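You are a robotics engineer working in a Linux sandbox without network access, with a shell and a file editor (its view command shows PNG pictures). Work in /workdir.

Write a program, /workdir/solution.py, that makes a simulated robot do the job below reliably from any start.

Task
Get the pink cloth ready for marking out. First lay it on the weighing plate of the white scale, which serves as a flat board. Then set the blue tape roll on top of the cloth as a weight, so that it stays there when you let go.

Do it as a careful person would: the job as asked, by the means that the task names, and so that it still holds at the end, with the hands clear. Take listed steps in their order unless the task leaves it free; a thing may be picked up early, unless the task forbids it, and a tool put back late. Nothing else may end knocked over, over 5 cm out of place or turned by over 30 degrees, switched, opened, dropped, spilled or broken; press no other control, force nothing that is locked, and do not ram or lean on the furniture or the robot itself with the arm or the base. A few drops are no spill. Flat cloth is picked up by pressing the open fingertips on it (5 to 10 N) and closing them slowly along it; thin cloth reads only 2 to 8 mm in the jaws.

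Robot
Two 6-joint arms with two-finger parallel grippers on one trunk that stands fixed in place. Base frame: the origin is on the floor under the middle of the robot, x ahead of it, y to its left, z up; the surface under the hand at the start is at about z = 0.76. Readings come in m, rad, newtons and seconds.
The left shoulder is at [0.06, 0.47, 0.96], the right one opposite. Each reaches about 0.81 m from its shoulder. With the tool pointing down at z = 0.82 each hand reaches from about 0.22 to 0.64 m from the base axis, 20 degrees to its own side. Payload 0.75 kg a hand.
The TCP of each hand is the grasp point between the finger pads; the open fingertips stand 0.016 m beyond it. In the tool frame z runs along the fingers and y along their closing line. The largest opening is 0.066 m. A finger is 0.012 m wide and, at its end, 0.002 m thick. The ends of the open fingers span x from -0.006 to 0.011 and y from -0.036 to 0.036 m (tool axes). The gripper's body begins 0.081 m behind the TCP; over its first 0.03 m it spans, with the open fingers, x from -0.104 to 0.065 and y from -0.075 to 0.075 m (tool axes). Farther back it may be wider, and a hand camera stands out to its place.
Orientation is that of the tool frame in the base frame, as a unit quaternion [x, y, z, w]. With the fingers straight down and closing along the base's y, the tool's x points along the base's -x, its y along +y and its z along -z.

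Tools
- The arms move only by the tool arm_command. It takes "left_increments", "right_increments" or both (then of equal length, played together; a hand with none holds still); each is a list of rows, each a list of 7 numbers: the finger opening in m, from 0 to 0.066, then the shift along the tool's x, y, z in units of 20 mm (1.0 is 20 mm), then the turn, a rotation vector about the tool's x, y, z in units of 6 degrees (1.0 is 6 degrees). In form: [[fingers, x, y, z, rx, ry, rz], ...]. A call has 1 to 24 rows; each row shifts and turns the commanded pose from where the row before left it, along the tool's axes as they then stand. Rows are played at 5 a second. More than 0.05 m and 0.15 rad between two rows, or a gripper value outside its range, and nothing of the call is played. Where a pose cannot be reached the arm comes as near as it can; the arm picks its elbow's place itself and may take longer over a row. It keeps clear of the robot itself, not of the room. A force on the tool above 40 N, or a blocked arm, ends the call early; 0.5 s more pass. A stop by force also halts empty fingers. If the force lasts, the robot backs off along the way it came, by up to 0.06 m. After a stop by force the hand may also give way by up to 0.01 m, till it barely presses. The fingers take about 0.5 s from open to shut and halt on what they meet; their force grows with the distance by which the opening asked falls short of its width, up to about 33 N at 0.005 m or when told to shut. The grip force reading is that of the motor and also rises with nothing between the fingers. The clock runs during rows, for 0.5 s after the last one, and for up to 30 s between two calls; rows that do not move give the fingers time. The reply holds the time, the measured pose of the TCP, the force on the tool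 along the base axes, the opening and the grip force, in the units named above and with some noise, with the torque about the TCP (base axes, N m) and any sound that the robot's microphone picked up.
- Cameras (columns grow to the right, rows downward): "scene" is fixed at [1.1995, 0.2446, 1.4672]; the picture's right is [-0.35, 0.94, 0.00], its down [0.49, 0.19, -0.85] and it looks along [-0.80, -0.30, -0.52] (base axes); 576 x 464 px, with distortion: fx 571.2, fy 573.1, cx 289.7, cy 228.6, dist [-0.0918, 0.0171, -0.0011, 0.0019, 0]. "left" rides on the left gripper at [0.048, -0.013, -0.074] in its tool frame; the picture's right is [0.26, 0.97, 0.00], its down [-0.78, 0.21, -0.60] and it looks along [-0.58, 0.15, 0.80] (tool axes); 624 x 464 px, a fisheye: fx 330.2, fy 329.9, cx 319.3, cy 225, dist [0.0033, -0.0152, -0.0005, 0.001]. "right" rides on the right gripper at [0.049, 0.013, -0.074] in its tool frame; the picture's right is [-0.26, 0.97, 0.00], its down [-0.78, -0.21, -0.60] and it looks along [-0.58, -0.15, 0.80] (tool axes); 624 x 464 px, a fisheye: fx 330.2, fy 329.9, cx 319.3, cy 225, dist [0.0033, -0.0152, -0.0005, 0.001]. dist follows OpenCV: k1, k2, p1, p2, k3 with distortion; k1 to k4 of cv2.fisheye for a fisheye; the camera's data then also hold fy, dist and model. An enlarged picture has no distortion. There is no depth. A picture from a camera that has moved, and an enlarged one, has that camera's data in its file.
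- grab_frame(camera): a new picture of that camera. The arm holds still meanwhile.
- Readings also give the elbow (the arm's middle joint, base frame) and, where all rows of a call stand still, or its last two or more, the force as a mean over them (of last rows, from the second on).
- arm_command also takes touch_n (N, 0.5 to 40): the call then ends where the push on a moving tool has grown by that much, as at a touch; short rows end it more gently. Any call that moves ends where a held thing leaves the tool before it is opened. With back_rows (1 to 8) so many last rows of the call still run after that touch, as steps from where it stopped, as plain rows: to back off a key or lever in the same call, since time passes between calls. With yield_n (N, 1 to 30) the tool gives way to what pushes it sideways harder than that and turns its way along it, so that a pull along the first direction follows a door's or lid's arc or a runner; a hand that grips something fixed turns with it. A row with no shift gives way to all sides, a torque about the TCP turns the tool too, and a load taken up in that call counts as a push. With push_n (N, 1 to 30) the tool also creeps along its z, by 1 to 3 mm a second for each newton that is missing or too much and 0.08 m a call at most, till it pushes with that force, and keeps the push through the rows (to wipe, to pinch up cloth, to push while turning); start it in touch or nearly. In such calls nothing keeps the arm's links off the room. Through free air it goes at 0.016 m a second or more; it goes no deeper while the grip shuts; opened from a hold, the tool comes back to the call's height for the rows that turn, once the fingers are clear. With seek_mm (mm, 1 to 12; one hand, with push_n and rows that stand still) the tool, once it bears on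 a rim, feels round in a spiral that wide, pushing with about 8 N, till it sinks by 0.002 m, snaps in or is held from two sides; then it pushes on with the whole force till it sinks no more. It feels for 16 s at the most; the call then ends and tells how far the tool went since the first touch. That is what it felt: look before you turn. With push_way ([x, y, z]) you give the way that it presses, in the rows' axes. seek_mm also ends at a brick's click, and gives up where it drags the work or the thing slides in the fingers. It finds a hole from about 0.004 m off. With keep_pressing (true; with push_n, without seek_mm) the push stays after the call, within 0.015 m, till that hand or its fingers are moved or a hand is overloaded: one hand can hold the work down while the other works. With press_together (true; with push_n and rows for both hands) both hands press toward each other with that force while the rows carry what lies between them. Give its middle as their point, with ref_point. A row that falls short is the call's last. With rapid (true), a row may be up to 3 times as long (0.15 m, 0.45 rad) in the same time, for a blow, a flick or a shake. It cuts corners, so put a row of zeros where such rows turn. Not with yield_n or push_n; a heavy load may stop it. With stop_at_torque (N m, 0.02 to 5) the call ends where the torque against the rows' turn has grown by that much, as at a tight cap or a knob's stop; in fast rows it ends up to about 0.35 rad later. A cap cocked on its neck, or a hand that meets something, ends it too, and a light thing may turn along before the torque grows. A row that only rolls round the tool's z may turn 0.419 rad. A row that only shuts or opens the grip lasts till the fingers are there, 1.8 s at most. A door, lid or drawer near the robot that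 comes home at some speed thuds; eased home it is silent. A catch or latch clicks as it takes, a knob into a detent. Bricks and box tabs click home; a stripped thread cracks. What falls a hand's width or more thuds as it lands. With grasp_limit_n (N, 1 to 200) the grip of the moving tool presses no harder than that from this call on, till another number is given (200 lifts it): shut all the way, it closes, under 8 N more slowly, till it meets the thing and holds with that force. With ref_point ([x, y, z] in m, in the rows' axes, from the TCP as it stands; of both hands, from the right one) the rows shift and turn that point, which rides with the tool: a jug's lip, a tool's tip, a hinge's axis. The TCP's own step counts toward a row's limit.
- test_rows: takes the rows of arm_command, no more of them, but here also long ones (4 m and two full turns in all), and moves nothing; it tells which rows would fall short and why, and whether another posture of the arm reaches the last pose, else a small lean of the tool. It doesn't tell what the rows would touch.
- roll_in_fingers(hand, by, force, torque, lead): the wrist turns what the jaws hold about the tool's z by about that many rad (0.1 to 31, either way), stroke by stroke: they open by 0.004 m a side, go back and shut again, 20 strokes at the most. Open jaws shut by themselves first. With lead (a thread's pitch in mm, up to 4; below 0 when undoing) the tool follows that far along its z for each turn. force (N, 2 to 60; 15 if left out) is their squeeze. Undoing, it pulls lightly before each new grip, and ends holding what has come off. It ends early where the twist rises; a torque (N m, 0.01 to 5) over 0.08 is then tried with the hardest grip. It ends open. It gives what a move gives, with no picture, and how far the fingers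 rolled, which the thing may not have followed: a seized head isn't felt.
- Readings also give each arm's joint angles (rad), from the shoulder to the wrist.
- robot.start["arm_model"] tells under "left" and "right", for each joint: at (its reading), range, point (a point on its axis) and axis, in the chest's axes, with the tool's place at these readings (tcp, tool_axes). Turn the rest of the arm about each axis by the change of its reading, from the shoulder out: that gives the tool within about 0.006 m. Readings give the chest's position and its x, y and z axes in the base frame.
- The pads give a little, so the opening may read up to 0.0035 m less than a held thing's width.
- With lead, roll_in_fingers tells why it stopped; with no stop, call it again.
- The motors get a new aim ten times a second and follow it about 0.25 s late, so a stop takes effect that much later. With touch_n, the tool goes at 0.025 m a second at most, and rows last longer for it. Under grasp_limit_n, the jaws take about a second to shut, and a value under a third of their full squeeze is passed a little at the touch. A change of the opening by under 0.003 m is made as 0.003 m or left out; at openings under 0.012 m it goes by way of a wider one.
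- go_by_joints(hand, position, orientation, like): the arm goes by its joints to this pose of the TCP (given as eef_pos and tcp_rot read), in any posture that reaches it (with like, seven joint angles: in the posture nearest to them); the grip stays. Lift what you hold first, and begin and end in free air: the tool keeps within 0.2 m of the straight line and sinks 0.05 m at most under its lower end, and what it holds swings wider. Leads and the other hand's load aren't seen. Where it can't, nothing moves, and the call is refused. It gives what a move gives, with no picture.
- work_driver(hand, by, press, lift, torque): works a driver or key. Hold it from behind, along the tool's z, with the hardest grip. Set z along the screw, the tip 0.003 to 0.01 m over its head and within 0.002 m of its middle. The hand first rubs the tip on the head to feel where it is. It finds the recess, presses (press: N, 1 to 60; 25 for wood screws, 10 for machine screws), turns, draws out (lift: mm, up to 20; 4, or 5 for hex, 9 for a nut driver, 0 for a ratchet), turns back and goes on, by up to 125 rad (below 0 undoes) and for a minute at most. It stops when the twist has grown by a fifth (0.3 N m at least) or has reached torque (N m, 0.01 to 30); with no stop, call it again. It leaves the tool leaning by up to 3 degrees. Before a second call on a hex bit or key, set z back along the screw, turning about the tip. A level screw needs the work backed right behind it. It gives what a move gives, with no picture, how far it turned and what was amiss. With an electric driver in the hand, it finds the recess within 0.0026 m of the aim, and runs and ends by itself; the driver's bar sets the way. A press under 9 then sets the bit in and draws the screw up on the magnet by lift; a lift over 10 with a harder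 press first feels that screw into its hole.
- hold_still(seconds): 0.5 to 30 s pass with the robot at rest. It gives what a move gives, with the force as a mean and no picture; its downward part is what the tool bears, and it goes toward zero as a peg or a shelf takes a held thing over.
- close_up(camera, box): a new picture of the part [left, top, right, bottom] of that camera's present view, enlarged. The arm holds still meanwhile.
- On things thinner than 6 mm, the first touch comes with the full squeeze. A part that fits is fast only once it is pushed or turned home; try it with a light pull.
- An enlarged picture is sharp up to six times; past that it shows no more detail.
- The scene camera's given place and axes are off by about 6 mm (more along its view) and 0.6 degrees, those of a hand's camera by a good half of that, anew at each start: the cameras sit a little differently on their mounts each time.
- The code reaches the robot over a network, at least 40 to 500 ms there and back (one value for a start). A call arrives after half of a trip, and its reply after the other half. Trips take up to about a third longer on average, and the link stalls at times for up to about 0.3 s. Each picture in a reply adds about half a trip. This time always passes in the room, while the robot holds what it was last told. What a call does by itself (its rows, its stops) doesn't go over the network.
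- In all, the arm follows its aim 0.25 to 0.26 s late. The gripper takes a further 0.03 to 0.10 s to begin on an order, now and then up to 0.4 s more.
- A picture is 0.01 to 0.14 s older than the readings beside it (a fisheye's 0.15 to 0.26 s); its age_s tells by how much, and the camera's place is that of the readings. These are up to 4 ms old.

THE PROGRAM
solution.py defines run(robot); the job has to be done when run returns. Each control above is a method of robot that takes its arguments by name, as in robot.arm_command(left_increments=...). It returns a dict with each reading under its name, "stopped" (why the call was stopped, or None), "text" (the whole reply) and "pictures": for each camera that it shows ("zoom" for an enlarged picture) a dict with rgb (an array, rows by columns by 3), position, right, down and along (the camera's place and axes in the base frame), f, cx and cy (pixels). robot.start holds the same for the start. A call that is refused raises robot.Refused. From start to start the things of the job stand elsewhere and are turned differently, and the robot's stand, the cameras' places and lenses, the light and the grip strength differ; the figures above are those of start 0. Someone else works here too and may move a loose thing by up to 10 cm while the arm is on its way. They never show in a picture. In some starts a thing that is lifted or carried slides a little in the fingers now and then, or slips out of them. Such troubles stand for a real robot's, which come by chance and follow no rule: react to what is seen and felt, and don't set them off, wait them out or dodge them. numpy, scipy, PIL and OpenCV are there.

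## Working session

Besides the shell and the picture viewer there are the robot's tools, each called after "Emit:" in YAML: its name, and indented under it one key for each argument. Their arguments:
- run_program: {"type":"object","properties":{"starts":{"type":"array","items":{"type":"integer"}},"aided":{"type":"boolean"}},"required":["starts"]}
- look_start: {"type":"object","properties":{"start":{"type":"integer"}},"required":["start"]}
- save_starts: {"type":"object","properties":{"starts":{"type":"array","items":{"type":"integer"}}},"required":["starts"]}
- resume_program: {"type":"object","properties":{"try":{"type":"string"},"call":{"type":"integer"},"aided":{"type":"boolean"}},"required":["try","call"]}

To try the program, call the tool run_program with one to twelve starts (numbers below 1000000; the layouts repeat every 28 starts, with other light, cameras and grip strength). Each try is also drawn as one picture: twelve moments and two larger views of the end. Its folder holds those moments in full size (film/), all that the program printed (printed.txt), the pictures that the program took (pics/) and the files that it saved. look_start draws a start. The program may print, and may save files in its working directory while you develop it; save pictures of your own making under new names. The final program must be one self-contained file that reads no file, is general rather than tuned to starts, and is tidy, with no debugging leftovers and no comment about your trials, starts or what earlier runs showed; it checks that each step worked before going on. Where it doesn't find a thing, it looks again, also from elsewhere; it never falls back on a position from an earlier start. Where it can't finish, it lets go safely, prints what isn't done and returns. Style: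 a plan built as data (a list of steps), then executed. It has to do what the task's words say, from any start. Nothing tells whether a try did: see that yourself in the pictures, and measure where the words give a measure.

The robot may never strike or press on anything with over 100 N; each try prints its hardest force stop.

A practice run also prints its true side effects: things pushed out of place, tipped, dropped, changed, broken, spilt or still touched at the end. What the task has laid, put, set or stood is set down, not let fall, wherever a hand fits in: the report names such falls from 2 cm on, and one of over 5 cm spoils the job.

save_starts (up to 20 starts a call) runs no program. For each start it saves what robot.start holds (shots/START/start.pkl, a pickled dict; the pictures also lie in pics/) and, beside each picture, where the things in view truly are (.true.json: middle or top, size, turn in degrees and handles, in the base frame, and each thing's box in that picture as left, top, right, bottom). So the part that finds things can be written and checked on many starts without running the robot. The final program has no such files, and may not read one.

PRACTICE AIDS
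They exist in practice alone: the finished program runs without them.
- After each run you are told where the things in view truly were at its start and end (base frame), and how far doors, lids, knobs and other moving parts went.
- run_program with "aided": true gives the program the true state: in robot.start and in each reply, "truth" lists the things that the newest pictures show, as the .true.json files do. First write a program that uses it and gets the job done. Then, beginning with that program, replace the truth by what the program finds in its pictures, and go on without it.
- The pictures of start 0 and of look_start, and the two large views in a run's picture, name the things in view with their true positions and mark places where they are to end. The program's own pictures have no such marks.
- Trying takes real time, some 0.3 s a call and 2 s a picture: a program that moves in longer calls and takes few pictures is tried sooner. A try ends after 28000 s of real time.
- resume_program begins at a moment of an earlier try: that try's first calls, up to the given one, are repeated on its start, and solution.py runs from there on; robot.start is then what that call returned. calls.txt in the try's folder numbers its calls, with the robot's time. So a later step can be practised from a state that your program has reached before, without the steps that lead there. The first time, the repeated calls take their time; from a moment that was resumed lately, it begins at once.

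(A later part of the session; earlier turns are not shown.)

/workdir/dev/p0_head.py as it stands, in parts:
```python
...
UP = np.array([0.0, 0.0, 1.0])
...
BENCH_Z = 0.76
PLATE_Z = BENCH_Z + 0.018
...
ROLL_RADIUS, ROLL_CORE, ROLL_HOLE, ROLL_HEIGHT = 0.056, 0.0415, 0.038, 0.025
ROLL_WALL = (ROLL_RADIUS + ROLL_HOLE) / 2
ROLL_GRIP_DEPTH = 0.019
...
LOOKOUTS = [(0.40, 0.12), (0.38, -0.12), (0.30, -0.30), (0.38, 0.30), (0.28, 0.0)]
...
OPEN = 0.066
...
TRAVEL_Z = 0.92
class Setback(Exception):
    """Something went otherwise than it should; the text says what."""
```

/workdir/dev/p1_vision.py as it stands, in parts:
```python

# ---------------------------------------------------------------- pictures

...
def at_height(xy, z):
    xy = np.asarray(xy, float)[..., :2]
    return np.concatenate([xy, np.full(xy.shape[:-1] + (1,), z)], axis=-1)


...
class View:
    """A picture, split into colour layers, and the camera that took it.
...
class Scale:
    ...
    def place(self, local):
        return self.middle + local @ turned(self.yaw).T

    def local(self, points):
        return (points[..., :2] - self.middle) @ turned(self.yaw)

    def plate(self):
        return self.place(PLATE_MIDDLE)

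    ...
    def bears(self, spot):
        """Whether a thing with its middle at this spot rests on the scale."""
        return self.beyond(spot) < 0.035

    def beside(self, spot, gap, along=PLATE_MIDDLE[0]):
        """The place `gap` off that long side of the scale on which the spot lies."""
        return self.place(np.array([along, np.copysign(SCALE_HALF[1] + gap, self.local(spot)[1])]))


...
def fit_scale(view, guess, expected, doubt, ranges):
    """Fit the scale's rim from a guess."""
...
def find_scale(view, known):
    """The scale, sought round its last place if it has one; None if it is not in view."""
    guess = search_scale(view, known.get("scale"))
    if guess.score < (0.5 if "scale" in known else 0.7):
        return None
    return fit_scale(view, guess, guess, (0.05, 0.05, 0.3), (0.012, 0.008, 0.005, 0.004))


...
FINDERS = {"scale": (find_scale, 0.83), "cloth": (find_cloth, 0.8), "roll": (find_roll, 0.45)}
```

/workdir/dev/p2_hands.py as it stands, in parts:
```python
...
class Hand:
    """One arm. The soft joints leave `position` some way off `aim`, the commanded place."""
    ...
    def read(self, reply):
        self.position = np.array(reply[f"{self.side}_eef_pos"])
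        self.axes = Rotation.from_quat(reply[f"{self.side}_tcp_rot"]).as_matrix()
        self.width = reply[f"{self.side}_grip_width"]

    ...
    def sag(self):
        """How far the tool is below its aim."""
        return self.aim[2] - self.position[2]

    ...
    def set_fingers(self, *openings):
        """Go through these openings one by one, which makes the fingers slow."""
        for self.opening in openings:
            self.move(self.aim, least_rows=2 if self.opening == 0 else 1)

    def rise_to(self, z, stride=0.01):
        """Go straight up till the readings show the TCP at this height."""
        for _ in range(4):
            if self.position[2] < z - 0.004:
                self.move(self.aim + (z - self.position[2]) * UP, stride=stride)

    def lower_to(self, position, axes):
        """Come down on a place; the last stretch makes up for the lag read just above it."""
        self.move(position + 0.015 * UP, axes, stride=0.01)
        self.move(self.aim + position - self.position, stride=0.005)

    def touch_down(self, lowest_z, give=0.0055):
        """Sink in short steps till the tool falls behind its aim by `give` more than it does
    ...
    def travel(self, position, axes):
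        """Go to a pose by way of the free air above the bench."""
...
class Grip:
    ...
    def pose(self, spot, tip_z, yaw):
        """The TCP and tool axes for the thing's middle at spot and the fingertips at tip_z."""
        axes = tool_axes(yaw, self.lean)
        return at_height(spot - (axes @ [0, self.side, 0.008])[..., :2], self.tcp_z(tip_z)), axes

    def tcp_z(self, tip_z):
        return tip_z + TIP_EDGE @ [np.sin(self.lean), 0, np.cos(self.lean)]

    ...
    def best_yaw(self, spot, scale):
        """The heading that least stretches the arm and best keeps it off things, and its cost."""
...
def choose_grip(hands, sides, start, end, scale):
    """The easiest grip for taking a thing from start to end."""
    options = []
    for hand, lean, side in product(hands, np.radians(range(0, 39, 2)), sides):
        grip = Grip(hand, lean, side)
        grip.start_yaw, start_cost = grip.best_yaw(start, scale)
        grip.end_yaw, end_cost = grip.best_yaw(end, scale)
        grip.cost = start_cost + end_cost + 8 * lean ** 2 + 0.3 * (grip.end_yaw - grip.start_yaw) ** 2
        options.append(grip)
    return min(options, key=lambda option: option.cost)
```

```bash
cd /workdir && sed -i 's/range(0, 39, 2)/range(0, 37, 2)/' dev/p2_hands.py && cat > dev/p3_job.py <<'E'
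# ---------------------------------------------------------------- the job

@dataclass(frozen=True)
class Handling:
    """How a kind of thing is handled."""
    name: str
    radius: float
    sides: tuple        # where along the closing line its middle may lie
    stand_off: tuple    # from where the hand looks at it, from the grip in the tool's axes
    opening: float
    widths: tuple       # what the jaws read when they hold it


CLOTH = Handling("cloth", 0.075, (0,), (0.03, 0, -0.11), OPEN, (0.0012, 0.025))
ROLL = Handling("roll", ROLL_RADIUS, (-ROLL_WALL, ROLL_WALL), (0, 0, -0.065), 0.055, (0.011, 0.026))


class Job:
    """What is known of the bench, and the move in hand."""

    def __init__(self, robot):
        self.robot = robot
        self.hands = [Hand(robot, "left"), Hand(robot, "right")]
        self.known = {}
        self.drift = np.zeros(2)
        self.tries = Counter()
        self.kind = self.goal = self.grip = None

    @property
    def scale(self):
        return self.known["scale"]

    @property
    def cloth(self):
        return self.known["cloth"]

    @property
    def roll(self):
        return self.known["roll"]

    def park(self, but=None):
        for hand in self.hands:
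            if hand is not but:
                hand.park()

    def scene_view(self):
        return View(self.robot.grab_frame(camera="scene")["pictures"]["scene"])

    def view_from_above(self, spot):
        hand = min(self.hands, key=lambda hand: norm(spot - hand.shoulder[:2]))
        self.park(but=hand)
        return hand.view_from_above(spot)

    def views(self):
        """Pictures of the bench from one place after another."""
        self.park()
        yield self.scene_view()
        for spot in LOOKOUTS:
            yield self.view_from_above(np.array(spot))

    def survey(self):
        """Find all three things afresh."""
        earlier, found = self.known, {}
        self.known = {}
        for view in self.views():
            for name, (find, sure) in FINDERS.items():
                if name not in found or found[name].score < sure:
                    thing = find(view, earlier | found)
                    if thing and (name not in found or thing.score > found[name].score):
                        found[name] = thing
            if all(name in found and found[name].score >= sure for name, (_, sure) in FINDERS.items()):
                break
        missing = [name for name in FINDERS if name not in found]
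        if missing:
            raise Setback("not found: the " + " and the ".join(missing))
        self.known = self.measure_at_scale(found)

    def measure_at_scale(self, found):
        """Look at the scale from close by, and measure everything against it."""
        view = self.view_from_above(found["scale"].plate())
        scale = find_scale(view, found)
        if scale is None or norm(scale.middle - found["scale"].middle) > 0.05:
            raise Setback("the scale is not where it was seen")
        scale = fit_scale(view, scale, found["scale"], (0.008, 0.008, 0.01), (0.004,))
        self.drift = scale.middle - found["scale"].middle
        things = {"scale": scale}
        for name in ("cloth", "roll"):
            find, sure = FINDERS[name]
            things[name] = replace(found[name], middle=found[name].middle + self.drift)
            close = find(view, things) if scale.bears(things[name].middle) else None
            if close and close.score >= sure:
                things[name] = close
        return things

    def level(self, spot):
        """The height of what bears a thing at this spot."""
        return PLATE_Z if self.scale.bears(spot) else BENCH_Z

    def grip_pose(self, above=0.0):
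        """The pose in which the hand takes the thing, or so much above it."""
        thing = self.known[self.kind.name]
        tip_z = self.level(thing.middle)
        if self.kind is ROLL:
            to_wall = self.grip.pose(thing.middle, 0, self.grip.start_yaw)[0][:2] - thing.middle
            tip_z = thing.top_z + thing.slope @ to_wall - ROLL_GRIP_DEPTH
        return self.grip.pose(thing.middle, tip_z + above, self.grip.start_yaw)

    def goal_pose(self, above):
        """The pose at the goal with the fingertips so much above what bears the thing."""
        return self.grip.pose(self.goal, self.level(self.goal) + above, self.grip.end_yaw)

    def spare_spot(self):
        """A free place beside the scale, from which a hand can take the thing to the plate."""
        thing, other = (self.cloth, ROLL) if self.kind is CLOTH else (self.roll, CLOTH)
        toward_robot = np.array([self.scale.middle[0], -1.0])
        spots = [self.scale.beside(toward_robot, self.kind.radius + gap, along)
                 for gap in (0.02, 0.05) for along in (0.0, -0.04, -0.08)]

        def cost(spot):
            room = norm(spot - self.known[other.name].middle) - other.radius - self.kind.radius
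            return 500 * max(-room, 0) + sum(
                choose_grip(self.hands, self.kind.sides, start, end, self.scale).cost
                for start, end in ((thing.middle, spot), (spot, self.scale.plate())))

        return min(spots, key=cost)

    def plan_grip(self):
        """Choose hand and grip. Where no hand reaches both ends, go part of the way first."""
        start = self.known[self.kind.name].middle
        self.grip = choose_grip(self.hands, self.kind.sides, start, self.goal, self.scale)
        if self.grip.cost > 9:
            self.goal = self.spare_spot()
            self.grip = choose_grip(self.hands, self.kind.sides, start, self.goal, self.scale)
        if self.grip.cost > 25:
            raise Setback(f"no hand can safely take the {self.kind.name} where it lies")

    def check_hold(self):
        least, most = self.kind.widths
        if not least < self.grip.hand.width < most:
            raise Setback(f"the {self.kind.name} is not in the fingers")


# ---------------------------------------------------------------- the pieces of work

def reach_for(job):
    """Bring a hand up to the thing, and look from there that it lies where it is expected."""
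    name = job.kind.name
    for _ in range(3):
        job.plan_grip()
        hand = job.grip.hand
        job.park(but=hand)
        position, axes = job.grip_pose()
        hand.opening = job.kind.opening
        hand.travel(position + axes @ job.kind.stand_off, axes)
        expected, seen = job.known[name], FINDERS[name][0](hand.view(), job.known)
        if seen is None:
            break
        job.known[name] = seen
        if norm(seen.middle - expected.middle) < 0.025:
            job.known[name] = replace(seen, middle=(seen.middle + expected.middle) / 2)
            return
    raise Setback(f"the {name} is not where it was seen")


def pinch_cloth(job):
    """Press the open fingertips on the cloth and close them slowly along it."""
    hand = job.grip.hand
    hand.move(*job.grip_pose(above=0.065), stride=0.012)
    hand.lower_to(*job.grip_pose(above=0.018))
    if not hand.touch_down(job.grip_pose(above=-0.025)[0][2]):
        raise Setback("the fingertips found nothing to press the cloth on")
    hand.set_fingers(0.05, 0.035, 0.02, 0)
    job.check_hold()


def draw_cloth_free(job):
    """Draw the cloth low toward the robot first, in case its far hem is caught under the rail."""
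    hand = job.grip.hand
    if job.scale.bears(job.cloth.middle):
        return
    start = at_height(hand.position, job.grip.tcp_z(BENCH_Z + 0.055))
    hand.move(start, stride=0.01)
    for length in (0.04, 0.06, 0.07, 0.08, 0.09, 0.10, 0.11):
        hand.move(start - [min(length, max(start[0] - 0.32, 0)), 0, 0], stride=0.004, least_rows=3)
        job.check_hold()
        taut = hand.position[0] - hand.aim[0] > 0.006
        if length >= 0.07 and not taut:
            return
    raise Setback("the cloth does not come free")


def grip_roll(job):
    """Come down astride the roll's wall and close on it."""
    hand = job.grip.hand
    hand.lower_to(*job.grip_pose(above=ROLL_GRIP_DEPTH + 0.008))
    depth_z = job.grip_pose()[0][2]
    if hand.touch_down(depth_z) and hand.position[2] > depth_z + 0.007:
        raise Setback("a finger met something before it was astride the roll")
    hand.set_fingers(0.04, 0.028, 0)
    job.check_hold()


def carry_height(job, spot):
    """The fingertips' height on the way: low, so that a thing that slips out falls little."""
    if job.kind is CLOTH:
        return BENCH_Z + 0.072
    over_cloth = np.interp(norm(spot - job.cloth.middle), (0.11, 0.15), (0.025, 0))
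    return BENCH_Z + 0.047 + over_cloth


def carry(job):
    """Carry the thing to its goal; onto or off the scale by its side, away from the button."""
    grip, hand, scale = job.grip, job.grip.hand, job.scale
    path = [grip.spot(), job.goal]
    outside = [spot for spot in path if not scale.bears(spot)]
    if len(outside) == 1:
        path.insert(1, scale.beside(outside[0], 0.06))
    marks = np.cumsum([0, *norm(np.diff(path, axis=0), axis=1)])
    hand.rise_to(grip.tcp_z(carry_height(job, path[0])))
    for part in np.linspace(0, 1, int(marks[-1] / 0.04) + 2)[1:]:
        job.check_hold()
        spot = np.array([np.interp(part * marks[-1], marks, line) for line in np.transpose(path)])
        yaw = grip.start_yaw + part * (grip.end_yaw - grip.start_yaw)
        position, axes = grip.pose(spot, carry_height(job, spot), yaw)
        hand.move(position + hand.sag() * UP, axes, stride=0.014)
        hand.rise_to(position[2])
    job.check_hold()


def follow_scale(job):
    """See that the scale still stands under the hand, and go after it if it has been moved."""
    scale = find_scale(job.scene_view(), job.known) if job.scale.bears(job.goal) else None
    if scale is None or norm(scale.middle + job.drift - job.scale.middle) < 0.02:
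        return
    scale.middle = scale.middle + job.drift
    job.goal = scale.place(job.scale.local(job.goal))
    job.cloth.middle = scale.place(job.scale.local(job.cloth.middle))
    job.known["scale"] = scale
    grip = job.grip
    yaw, cost = grip.best_yaw(job.goal, scale)
    if cost > 12:
        job.goal = scale.beside(grip.hand.shoulder, job.kind.radius + 0.02)
        yaw, cost = grip.best_yaw(job.goal, scale)
    grip.start_yaw, grip.end_yaw = grip.end_yaw, yaw
    carry(job)


def lay_cloth(job):
    hand = job.grip.hand
    hand.lower_to(*job.goal_pose(above=0.009))
    hand.set_fingers(0.02, 0.035, 0.05, OPEN)
    hand.rise_to(TRAVEL_Z)


def set_down_roll(job):
    """Lower the roll till it bears, and only then let go."""
    hand = job.grip.hand
    hand.lower_to(*job.goal_pose(above=0.036))
    job.check_hold()
    if not hand.touch_down(job.goal_pose(above=-0.012)[0][2], give=0.004):
        raise Setback("the roll found nothing to rest on")
    hand.set_fingers(0.028, 0.04)
    hand.rise_to(TRAVEL_Z)


# ---------------------------------------------------------------- the plan

def roll_weighs_on_cloth(job):
    return norm(job.roll.middle - job.cloth.middle) < 0.075


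def cloth_is_laid(job):
    """A first laying has to be well centred; later ones, and a half-hidden cloth, less so."""
    slack = 0.035 if job.tries["roll"] else min(0.008 + 0.007 * job.tries["cloth"], 0.03)
    return norm(job.cloth.middle - job.scale.plate()) < slack


def roll_is_out_of_the_way(job):
    return cloth_is_laid(job) or not (job.scale.bears(job.roll.middle) or roll_weighs_on_cloth(job))


def roll_is_set(job):
    slack = min(0.015 + 0.005 * job.tries["roll"], 0.03)
    return (norm(job.roll.middle - job.cloth.middle) < slack and norm(job.roll.slope) < 0.25
            and job.tries["roll"] > 0)


@dataclass(frozen=True)
class Step:
    aim: str
    holds: Callable
    kind: Handling
    goal: Callable
    work: tuple


PLAN = [
    Step("the tape roll is out of the cloth's way", roll_is_out_of_the_way, ROLL, Job.spare_spot,
         (reach_for, grip_roll, carry, set_down_roll)),
    Step("the cloth lies on the weighing plate", cloth_is_laid, CLOTH, lambda job: job.scale.plate(),
         (reach_for, pinch_cloth, draw_cloth_free, carry, follow_scale, lay_cloth)),
    Step("the tape roll rests on the cloth", roll_is_set, ROLL, lambda job: job.cloth.middle,
         (reach_for, grip_roll, carry, follow_scale, set_down_roll)),
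]
MOST_ROUNDS = 12


def make_safe(job, action):
    """Have each hand do this, trying again if it is stopped on the way."""
    for hand in job.hands:
        for _ in range(3):
            try:
                action(hand)
                break
            except (Setback, job.robot.Refused) as trouble:
                print(f"The {hand.side} hand was held up: {trouble}")


def run(robot):
    job = Job(robot)
    undone = PLAN[1:]
    for rounds_left in range(MOST_ROUNDS, -1, -1):
        try:
            job.survey()
            undone = [step for step in PLAN if not step.holds(job)]
            if not undone or not rounds_left:
                break
            step = undone[0]
            print(f"Working so that {step.aim}.")
            job.kind = step.kind
            job.goal = step.goal(job)
            for work in step.work:
                work(job)
            job.tries[step.kind.name] += 1
        except (Setback, robot.Refused) as trouble:
            print(f"Setback: {trouble}")
            make_safe(job, Hand.let_go)
    make_safe(job, Hand.park)
    for step in undone:
        print(f"Not done: {step.aim}.")
    if not undone:
        print("Done: the cloth lies on the plate with the tape roll on it.")
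E
cat > dev/trace.py <<'E'


# ---- development tracing (not part of the final program)
def _traced(run0=run):
    import pickle, time
    np.set_printoptions(precision=4, suppress=True, linewidth=220)
    N = {'scale': 'kitchen scale', 'cloth': 'pink cloth', 'roll': 'masking tape'}
    def run(robot):
        f = open('trace.txt', 'w'); T = {}; log = []; state = {'tag': ''}
        def out(*a): print(*a, file=f, flush=True)
        def note(rep):
            tr = rep.get('truth')
            if tr:
                for t in (tr['things'] if isinstance(tr, dict) else tr): T[t['name']] = t
        note(robot.start)
        class Proxy:
            start = robot.start; Refused = robot.Refused
            def __getattr__(s, n):
                def call(**kw):
                    rep = getattr(robot, n)(**kw); note(rep)
                    if n == 'grab_frame': log.append([state['tag'], kw['camera'], rep['pictures'][kw['camera']], dict(T), None])
                    else: state['last'] = rep
                    if n == 'grab_frame' and kw['camera'] != 'scene': log[-1][4] = state['last'][kw['camera'] + '_eef_pos']
                    return rep
                return call
        move0 = Hand.move
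        def move(s, aim, *a, **k):
            try: move0(s, aim, *a, **k)
            finally:
                r = state.get('last', robot.start)
                out(f"  {state['tag']:14s} t={r['clock']:.1f} {s.side[0]} p={s.position} lag={np.round((s.position-aim)*1000,1)} F={r[s.side+'_wrist_force']} w={s.width} {r['stopped'] or ''}")
        Hand.move = move
        def err(n, x):
            if x is None: return f'{n} -'
            e = np.round((x.middle - T[N[n]]['centre'][:2]) * 1000, 1) if N[n] in T else x.middle
            return f"{n} {e} s={x.score:.2f}" + (f" z={x.top_z:.3f} sl={np.round(np.degrees(x.slope),1)}" if n == 'roll' else '')
        for n, (fn, sure) in list(FINDERS.items()):
            def g(view, known, fn=fn, n=n):
                x = fn(view, known); out('    see', log[-1][1], err(n, x), np.round(view.error[:3]*1000), np.round(np.degrees(view.error[3:]),1)); return x
            FINDERS[n] = (g, sure)
        globals()['find_scale'] = FINDERS['scale'][0]
        survey0 = Job.survey
        def survey(job):
            state['tag'] = 'survey'; survey0(job)
            out('SURVEY', ' | '.join(err(n, x) for n, x in job.known.items()))
            out('  est cloth-plate', np.round((job.cloth.middle - job.scale.plate()) * 1000), 'roll-cloth', np.round((job.roll.middle - job.cloth.middle) * 1000))
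            if T:
                c, k, pan = T['pink cloth'], T['masking tape'], np.array(T['kitchen scale pan']['top'])
                out('  TRUE cloth-plate', np.round((c['centre'] - pan) * 1000), 'open', c['lies_open'], 'roll-cloth', np.round((np.array(k['centre']) - c['centre']) * 1000), 'tilt', k['tilt'], 'corners', np.round((np.array(c['corners']) - pan) * 1000).tolist())
        Job.survey = survey
        def wrap(fn):
            def w(job):
                state['tag'] = fn.__name__; fn(job)
                if fn.__name__ == 'reach_for':
                    g = job.grip; out('GRIP', g.hand.side, np.round(np.degrees([g.lean, g.start_yaw, g.end_yaw])), g.side, round(g.cost, 1), err(job.kind.name, job.known[job.kind.name]))
                if T and fn.__name__ in ('grip_roll', 'carry', 'pinch_cloth', 'draw_cloth_free') and DEEP:
                    Proxy().grab_frame(camera='scene'); t = T[N[job.kind.name]]
                    out('HELD', fn.__name__, np.round((t['centre'][:2] - job.grip.spot()) * 1000), t['centre'][2], t.get('foot_top_z'), t.get('tilt'))
            return w
        PLAN[:] = [replace(s, work=tuple(wrap(w) for w in s.work)) for s in PLAN]
        import builtins
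        def pr(*a): builtins.print(*a); out('>>>', *a)
        globals()['print'] = pr
        try: run0(Proxy())
        finally: pickle.dump(log, open('log.pkl', 'wb'))
    return run
DEEP = True
run = _traced()
E
cat > dev/build.sh <<'E'
#!/bin/bash
cd /workdir
cat dev/p0_head.py dev/p1_vision.py dev/p2_hands.py dev/p3_job.py > solution.py
[ "$1" = trace ] && cat dev/trace.py >> solution.py
python3 -c "import ast;ast.parse(open('/workdir/solution.py').read())" && wc -l solution.py
E
chmod +x dev/build.sh; dev/build.sh trace; python3 --version
```

```text
964 solution.py
Python 3.13.15
```

Emit:
run_program:
  starts: [0,2,12]
  aided: true

```text
start 0: the program crashed; ended at 3 s after 1 calls; force stops 0; side effects: none; picture: runs/009_start0/film.png
truly, at the start (base frame, m): pink cloth middle [0.481, -0.101, 0.778], its own corners [[0.476, -0.095, 0.761], [0.501, -0.119, 0.761], [0.494, -0.095, 0.761], [0.465, -0.088, 0.761]], 31% lying open; kitchen scale pan top [0.418, 0.112, 0.778], turned -90.0 degrees; masking tape middle [0.329, -0.172, 0.772], turned -19.0 degrees; fan shell middle [0.529, -0.403, 0.824], turned -71.0 degrees; fan shell middle [0.492, -0.398, 0.809], turned -67.0 degrees; fan shell middle [0.401, -0.414, 0.797], turned 31.0 degrees; foam tray middle [0.425, -0.425, 0.785], turned -88.0 degrees; kitchen scale tare button middle [0.314, 0.057, 0.779], slid to -0.0 (shut 0.0, open 0.002); kitchen scale middle [0.4, 0.112, 0.769], turned -90.0 degrees; small button middle [0.345, -0.582, 0.782], turned 15.0 degrees; small button middle [0.353, -0.588, 0.782], turned 32.0 degrees; small button middle [0.325, -0.584, 0.787], turned 100.0 degrees; small button middle [0.342, -0.593, 0.789], turned -38.0 degrees;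 small button middle [0.327, -0.582, 0.783], turned 53.0 degrees; small button middle [0.336, -0.585, 0.781], turned -62.0 degrees; small button middle [0.304, -0.578, 0.785], turned -121.0 degrees
truly, at the end (base frame, m): pink cloth middle [0.481, -0.101, 0.778], its own corners [[0.476, -0.095, 0.761], [0.501, -0.119, 0.761], [0.494, -0.095, 0.761], [0.465, -0.088, 0.761]], 31% lying open; kitchen scale pan top [0.418, 0.112, 0.778], turned -90.0 degrees; masking tape middle [0.329, -0.172, 0.772], turned -19.0 degrees; fan shell middle [0.529, -0.403, 0.824], turned -71.0 degrees; fan shell middle [0.492, -0.398, 0.809], turned -67.0 degrees; fan shell middle [0.401, -0.414, 0.797], turned 31.0 degrees; socket lead middle [0.388, 0.506, 0.783], turned to -80.0 degrees (shut 0.0, open 105.0); foam tray middle [0.425, -0.425, 0.785], turned -88.0 degrees; wired fan shell middle [0.39, 0.51, 0.777], turned 4.0 degrees; passed tote middle [0.385, 0.54, 0.79], turned -92.0 degrees; socket lead middle [0.388, 0.584, 0.783], turned to -80.0 degrees (shut 0.0, open 105.0); wired fan shell middle [0.39, 0.585, 0.777], turned -2.0 degrees; kitchen scale middle [0.4, 0.112, 0.769], turned -90.0 degrees; kitchen scale tare button middle [0.314, 0.057, 0.779], slid to -0.0 (shut 0.0, open 0.002); small button middle [0.345, -0.582, 0.782], turned 15.0 degrees; small button middle [0.353, -0.588, 0.782], turned 32.0 degrees
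truly, parts that move: kitchen scale tare button slides from 0 (shut) to 2 (open) mm: -0 at the start, -0 to -0 on the way, -0 at the end; socket lead turns from 0 (shut) to 105 (open) degrees: -80 at the start, -80 to -80 on the way, -80 at the end; socket lead turns from 0 (shut) to 105 (open) degrees: -80 at the start, -80 to -80 on the way, -80 at the end
Traceback (most recent call last):
  File "solution.py", line 960, in run
    try: run0(Proxy())
         ~~~~^^^^^^^^^
  File "solution.py", line 878, in run
    job.survey()
    ~~~~~~~~~~^^
  File "solution.py", line 940, in survey
    state['tag'] = 'survey'; survey0(job)
                             ~~~~~~~^^^^^
  File "solution.py", line 619, in survey
    for view in self.views():
                ~~~~~~~~~~^^
  File "solution.py", line 610, in views
    self.park()
    ~~~~~~~~~^^
  File "solution.py", line 598, in park
    hand.park()
    ~~~~~~~~~^^
  File "solution.py", line 473, in park
    self.travel(np.array([0.30, 0.36 * self.outward, 1.0]), tool_axes(-0.4 * self.outward, 0))
    ~~~~~~~~~~~^^^^^^^^^^^^^^^^^^^^^^^^^^^^^^^^^^^^^^^^^^^^^^^^^^^^^^^^^^^^^^^^^^^^^^^^^^^^^^^
  File "solution.py", line 469, in travel
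    self.move(position, axes)
    ~~~~~~~~~^^^^^^^^^^^^^^^^
  File "solution.py", line 927, in move
    out(f"  {state['tag']:14s} t={r['clock']:.1f} {s.side[0]} p={s.position} lag={np.round((s.position-aim)*1000,1)} F={r[s.side+'_wrist_force']} w={s.width} {r['stopped'] or ''}")
    ~~~^^^^^^^^^^^^^^^^^^^^^^^^^^^^^^^^^^^^^^^^^^^^^^^^^^^^^^^^^^^^^^^^^^^^^^^^^^^^^^^^^^^^^^^^^^^^^^^^^^^^^^^^^^^^^^^^^^^^^^^^^^^^^^^^^^^^^^^^^^^^^^^^^^^^^^^^^^^^^^^^^^^^^^^^^^^^^
  File "solution.py", line 906, in out
    def out(*a): print(*a, file=f, flush=True)
                 ~~~~~^^^^^^^^^^^^^^^^^^^^^^^^
TypeError: _traced.<locals>.run.<locals>.pr() got an unexpected keyword argument 'file'

start 2: the program crashed; ended at 2 s after 1 calls; force stops 0; side effects: none; picture: runs/009_start2/film.png
truly, at the start (base frame, m): pink cloth middle [0.481, -0.051, 0.778], its own corners [[0.476, -0.045, 0.761], [0.501, -0.069, 0.761], [0.494, -0.045, 0.761], [0.465, -0.038, 0.761]], 31% lying open; kitchen scale pan top [0.418, 0.151, 0.778], turned -90.0 degrees; masking tape middle [0.319, -0.084, 0.772], turned -46.0 degrees; kitchen scale tare button middle [0.314, 0.096, 0.779], slid to -0.0 (shut 0.0, open 0.002); kitchen scale middle [0.4, 0.151, 0.769], turned -90.0 degrees; fan shell middle [0.4, -0.364, 0.797], turned 31.0 degrees; fan shell middle [0.492, -0.348, 0.809], turned -67.0 degrees; foam tray middle [0.425, -0.375, 0.785], turned -88.0 degrees; fan shell middle [0.529, -0.353, 0.824], turned -71.0 degrees
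truly, at the end (base frame, m): pink cloth middle [0.481, -0.051, 0.778], its own corners [[0.476, -0.045, 0.761], [0.501, -0.069, 0.761], [0.494, -0.045, 0.761], [0.465, -0.038, 0.761]], 31% lying open; kitchen scale pan top [0.418, 0.151, 0.778], turned -90.0 degrees; masking tape middle [0.319, -0.084, 0.772], turned -46.0 degrees; socket lead middle [0.388, 0.556, 0.783], turned to -80.0 degrees (shut 0.0, open 105.0); wired fan shell middle [0.39, 0.56, 0.777], turned 4.0 degrees; kitchen scale middle [0.4, 0.151, 0.769], turned -90.0 degrees; passed tote middle [0.385, 0.59, 0.79], turned -92.0 degrees; kitchen scale tare button middle [0.314, 0.096, 0.779], slid to -0.0 (shut 0.0, open 0.002); fan shell middle [0.4, -0.364, 0.797], turned 31.0 degrees; fan shell middle [0.492, -0.348, 0.809], turned -67.0 degrees; socket lead middle [0.388, 0.634, 0.783], turned to -80.0 degrees (shut 0.0, open 105.0); foam tray middle [0.425, -0.375, 0.785], turned -88.0 degrees; fan shell middle [0.529, -0.353, 0.824], turned -71.0 degrees; wired fan shell middle [0.39, 0.635, 0.777], turned -2.0 degrees
truly, parts that move: kitchen scale tare button slides from 0 (shut) to 2 (open) mm: -0 at the start, -0 to -0 on the way, -0 at the end; socket lead turns from 0 (shut) to 105 (open) degrees: -80 at the start, -80 to -80 on the way, -80 at the end; socket lead turns from 0 (shut) to 105 (open) degrees: -80 at the start, -80 to -80 on the way, -80 at the end
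Traceback (most recent call last):
  File "solution.py", line 960, in run
    try: run0(Proxy())
         ~~~~^^^^^^^^^
  File "solution.py", line 878, in run
    job.survey()
    ~~~~~~~~~~^^
  File "solution.py", line 940, in survey
    state['tag'] = 'survey'; survey0(job)
                             ~~~~~~~^^^^^
  File "solution.py", line 619, in survey
    for view in self.views():
                ~~~~~~~~~~^^
  File "solution.py", line 610, in views
    self.park()
    ~~~~~~~~~^^
  File "solution.py", line 598, in park
    hand.park()
    ~~~~~~~~~^^
  File "solution.py", line 473, in park
    self.travel(np.array([0.30, 0.36 * self.outward, 1.0]), tool_axes(-0.4 * self.outward, 0))
    ~~~~~~~~~~~^^^^^^^^^^^^^^^^^^^^^^^^^^^^^^^^^^^^^^^^^^^^^^^^^^^^^^^^^^^^^^^^^^^^^^^^^^^^^^^
  File "solution.py", line 469, in travel
    self.move(position, axes)
    ~~~~~~~~~^^^^^^^^^^^^^^^^
  File "solution.py", line 927, in move
    out(f"  {state['tag']:14s} t={r['clock']:.1f} {s.side[0]} p={s.position} lag={np.round((s.position-aim)*1000,1)} F={r[s.side+'_wrist_force']} w={s.width} {r['stopped'] or ''}")
    ~~~^^^^^^^^^^^^^^^^^^^^^^^^^^^^^^^^^^^^^^^^^^^^^^^^^^^^^^^^^^^^^^^^^^^^^^^^^^^^^^^^^^^^^^^^^^^^^^^^^^^^^^^^^^^^^^^^^^^^^^^^^^^^^^^^^^^^^^^^^^^^^^^^^^^^^^^^^^^^^^^^^^^^^^^^^^^^^
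  File "solution.py", line 906, in out
    def out(*a): print(*a, file=f, flush=True)
                 ~~~~~^^^^^^^^^^^^^^^^^^^^^^^^
TypeError: _traced.<locals>.run.<locals>.pr() got an unexpected keyword argument 'file'

start 12: the program crashed; ended at 3 s after 1 calls; force stops 0; side effects: none; picture: runs/009_start12/film.png
truly, at the start (base frame, m): pink cloth middle [0.481, -0.201, 0.778], its own corners [[0.476, -0.195, 0.761], [0.501, -0.219, 0.761], [0.494, -0.195, 0.761], [0.465, -0.188, 0.761]], 31% lying open; kitchen scale pan top [0.392, -0.01, 0.778], turned -90.0 degrees; masking tape middle [0.316, -0.205, 0.772], turned -86.0 degrees; kitchen scale tare button middle [0.288, -0.065, 0.779], slid to -0.0 (shut 0.0, open 0.002); kitchen scale middle [0.374, -0.01, 0.769], turned -90.0 degrees; fan shell middle [0.4, -0.514, 0.797], turned 31.0 degrees; fan shell middle [0.492, -0.498, 0.809], turned -67.0 degrees; fan shell middle [0.529, -0.503, 0.824], turned -71.0 degrees; foam tray middle [0.425, -0.525, 0.785], turned -88.0 degrees
truly, at the end (base frame, m): pink cloth middle [0.481, -0.201, 0.778], its own corners [[0.476, -0.195, 0.761], [0.501, -0.219, 0.761], [0.494, -0.195, 0.761], [0.465, -0.188, 0.761]], 31% lying open; kitchen scale pan top [0.392, -0.01, 0.778], turned -90.0 degrees; masking tape middle [0.316, -0.205, 0.772], turned -86.0 degrees; socket lead middle [0.388, 0.406, 0.783], turned to -80.0 degrees (shut 0.0, open 105.0); wired fan shell middle [0.39, 0.41, 0.777], turned 4.0 degrees; passed tote middle [0.385, 0.44, 0.79], turned -92.0 degrees; charging socket middle [0.414, 0.412, 0.77], turned 4.0 degrees; socket lead middle [0.388, 0.484, 0.783], turned to -80.0 degrees (shut 0.0, open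 105.0); wired fan shell middle [0.39, 0.485, 0.777], turned -2.0 degrees; kitchen scale tare button middle [0.288, -0.065, 0.779], slid to -0.0 (shut 0.0, open 0.002); fan shell middle [0.4, -0.514, 0.797], turned 31.0 degrees; fan shell middle [0.492, -0.498, 0.809], turned -67.0 degrees; fan shell middle [0.529, -0.503, 0.824], turned -71.0 degrees; kitchen scale middle [0.374, -0.01, 0.769], turned -90.0 degrees; foam tray middle [0.425, -0.525, 0.785], turned -88.0 degrees
truly, parts that move: kitchen scale tare button slides from 0 (shut) to 2 (open) mm: -0 at the start, -0 to -0 on the way, -0 at the end; socket lead turns from 0 (shut) to 105 (open) degrees: -80 at the start, -80 to -80 on the way, -80 at the end; socket lead turns from 0 (shut) to 105 (open) degrees: -80 at the start, -80 to -80 on the way, -80 at the end
Traceback (most recent call last):
  File "solution.py", line 960, in run
    try: run0(Proxy())
         ~~~~^^^^^^^^^
  File "solution.py", line 878, in run
    job.survey()
    ~~~~~~~~~~^^
  File "solution.py", line 940, in survey
    state['tag'] = 'survey'; survey0(job)
                             ~~~~~~~^^^^^
  File "solution.py", line 619, in survey
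    for view in self.views():
                ~~~~~~~~~~^^
  File "solution.py", line 610, in views
    self.park()
    ~~~~~~~~~^^
  File "solution.py", line 598, in park
    hand.park()
    ~~~~~~~~~^^
  File "solution.py", line 473, in park
    self.travel(np.array([0.30, 0.36 * self.outward, 1.0]), tool_axes(-0.4 * self.outward, 0))
    ~~~~~~~~~~~^^^^^^^^^^^^^^^^^^^^^^^^^^^^^^^^^^^^^^^^^^^^^^^^^^^^^^^^^^^^^^^^^^^^^^^^^^^^^^^
  File "solution.py", line 469, in travel
    self.move(position, axes)
    ~~~~~~~~~^^^^^^^^^^^^^^^^
  File "solution.py", line 927, in move
    out(f"  {state['tag']:14s} t={r['clock']:.1f} {s.side[0]} p={s.position} lag={np.round((s.position-aim)*1000,1)} F={r[s.side+'_wrist_force']} w={s.width} {r['stopped'] or ''}")
    ~~~^^^^^^^^^^^^^^^^^^^^^^^^^^^^^^^^^^^^^^^^^^^^^^^^^^^^^^^^^^^^^^^^^^^^^^^^^^^^^^^^^^^^^^^^^^^^^^^^^^^^^^^^^^^^^^^^^^^^^^^^^^^^^^^^^^^^^^^^^^^^^^^^^^^^^^^^^^^^^^^^^^^^^^^^^^^^^
  File "solution.py", line 906, in out
    def out(*a): print(*a, file=f, flush=True)
                 ~~~~~^^^^^^^^^^^^^^^^^^^^^^^^
TypeError: _traced.<locals>.run.<locals>.pr() got an unexpected keyword argument 'file'
```

```bash
cd /workdir && sed -i "s/def out(\*a): print(\*a, file=f, flush=True)/def out(*a): __import__('builtins').print(*a, file=f, flush=True)/" dev/trace.py && dev/build.sh trace
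```

```text
964 solution.py
```

Emit:
run_program:
  starts: [12]
  aided: true

```text
start 12: the program ran to its end; ended at 130 s after 97 calls; force stops 0; side effects: none; picture: runs/010_start12/film.png
truly, at the start (base frame, m): pink cloth middle [0.481, -0.201, 0.778], its own corners [[0.476, -0.195, 0.761], [0.501, -0.219, 0.761], [0.494, -0.195, 0.761], [0.465, -0.188, 0.761]], 31% lying open; kitchen scale pan top [0.392, -0.01, 0.778], turned -90.0 degrees; masking tape middle [0.316, -0.205, 0.772], turned -86.0 degrees; kitchen scale tare button middle [0.288, -0.065, 0.779], slid to -0.0 (shut 0.0, open 0.002); kitchen scale middle [0.374, -0.01, 0.769], turned -90.0 degrees; fan shell middle [0.4, -0.514, 0.797], turned 31.0 degrees; fan shell middle [0.492, -0.498, 0.809], turned -67.0 degrees; fan shell middle [0.529, -0.503, 0.824], turned -71.0 degrees; foam tray middle [0.425, -0.525, 0.785], turned -88.0 degrees
truly, at the end (base frame, m): pink cloth middle [0.403, -0.014, 0.782], its own corners [[0.401, -0.016, 0.785], [0.393, -0.02, 0.779], [0.399, 0.007, 0.779], [0.406, -0.005, 0.783]], 36% lying open; kitchen scale pan top [0.392, -0.01, 0.778], turned -90.0 degrees; masking tape middle [0.406, -0.011, 0.795], turned -104.0 degrees; socket lead middle [0.388, 0.406, 0.783], turned to -80.0 degrees (shut 0.0, open 105.0); wired fan shell middle [0.39, 0.41, 0.777], turned 4.0 degrees; passed tote middle [0.385, 0.44, 0.79], turned -92.0 degrees; charging socket middle [0.414, 0.412, 0.77], turned 4.0 degrees; socket lead middle [0.388, 0.484, 0.783], turned to -80.0 degrees (shut 0.0, open 105.0); wired fan shell middle [0.39, 0.485, 0.777], turned -2.0 degrees; fan shell middle [0.4, -0.514, 0.797], turned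 31.0 degrees; foam tray middle [0.425, -0.525, 0.785], turned -88.0 degrees; fan shell middle [0.492, -0.498, 0.809], turned -67.0 degrees; fan shell middle [0.529, -0.503, 0.824], turned -71.0 degrees; kitchen scale tare button middle [0.288, -0.065, 0.779], slid to -0.0 (shut 0.0, open 0.002); small button middle [0.303, -0.678, 0.785], turned -121.0 degrees; small button middle [0.325, -0.684, 0.787], turned 100.0 degrees
truly, parts that move: kitchen scale tare button slides from 0 (shut) to 2 (open) mm: -0 at the start, -0 to -0 on the way, -0 at the end; socket lead turns from 0 (shut) to 105 (open) degrees: -80 at the start, -80 to -80 on the way, -80 at the end; socket lead turns from 0 (shut) to 105 (open) degrees: -80 at the start, -80 to -80 on the way, -80 at the end
Working so that the cloth lies on the weighing plate.
Working so that the tape roll rests on the cloth.
Done: the cloth lies on the plate with the tape roll on it.
```

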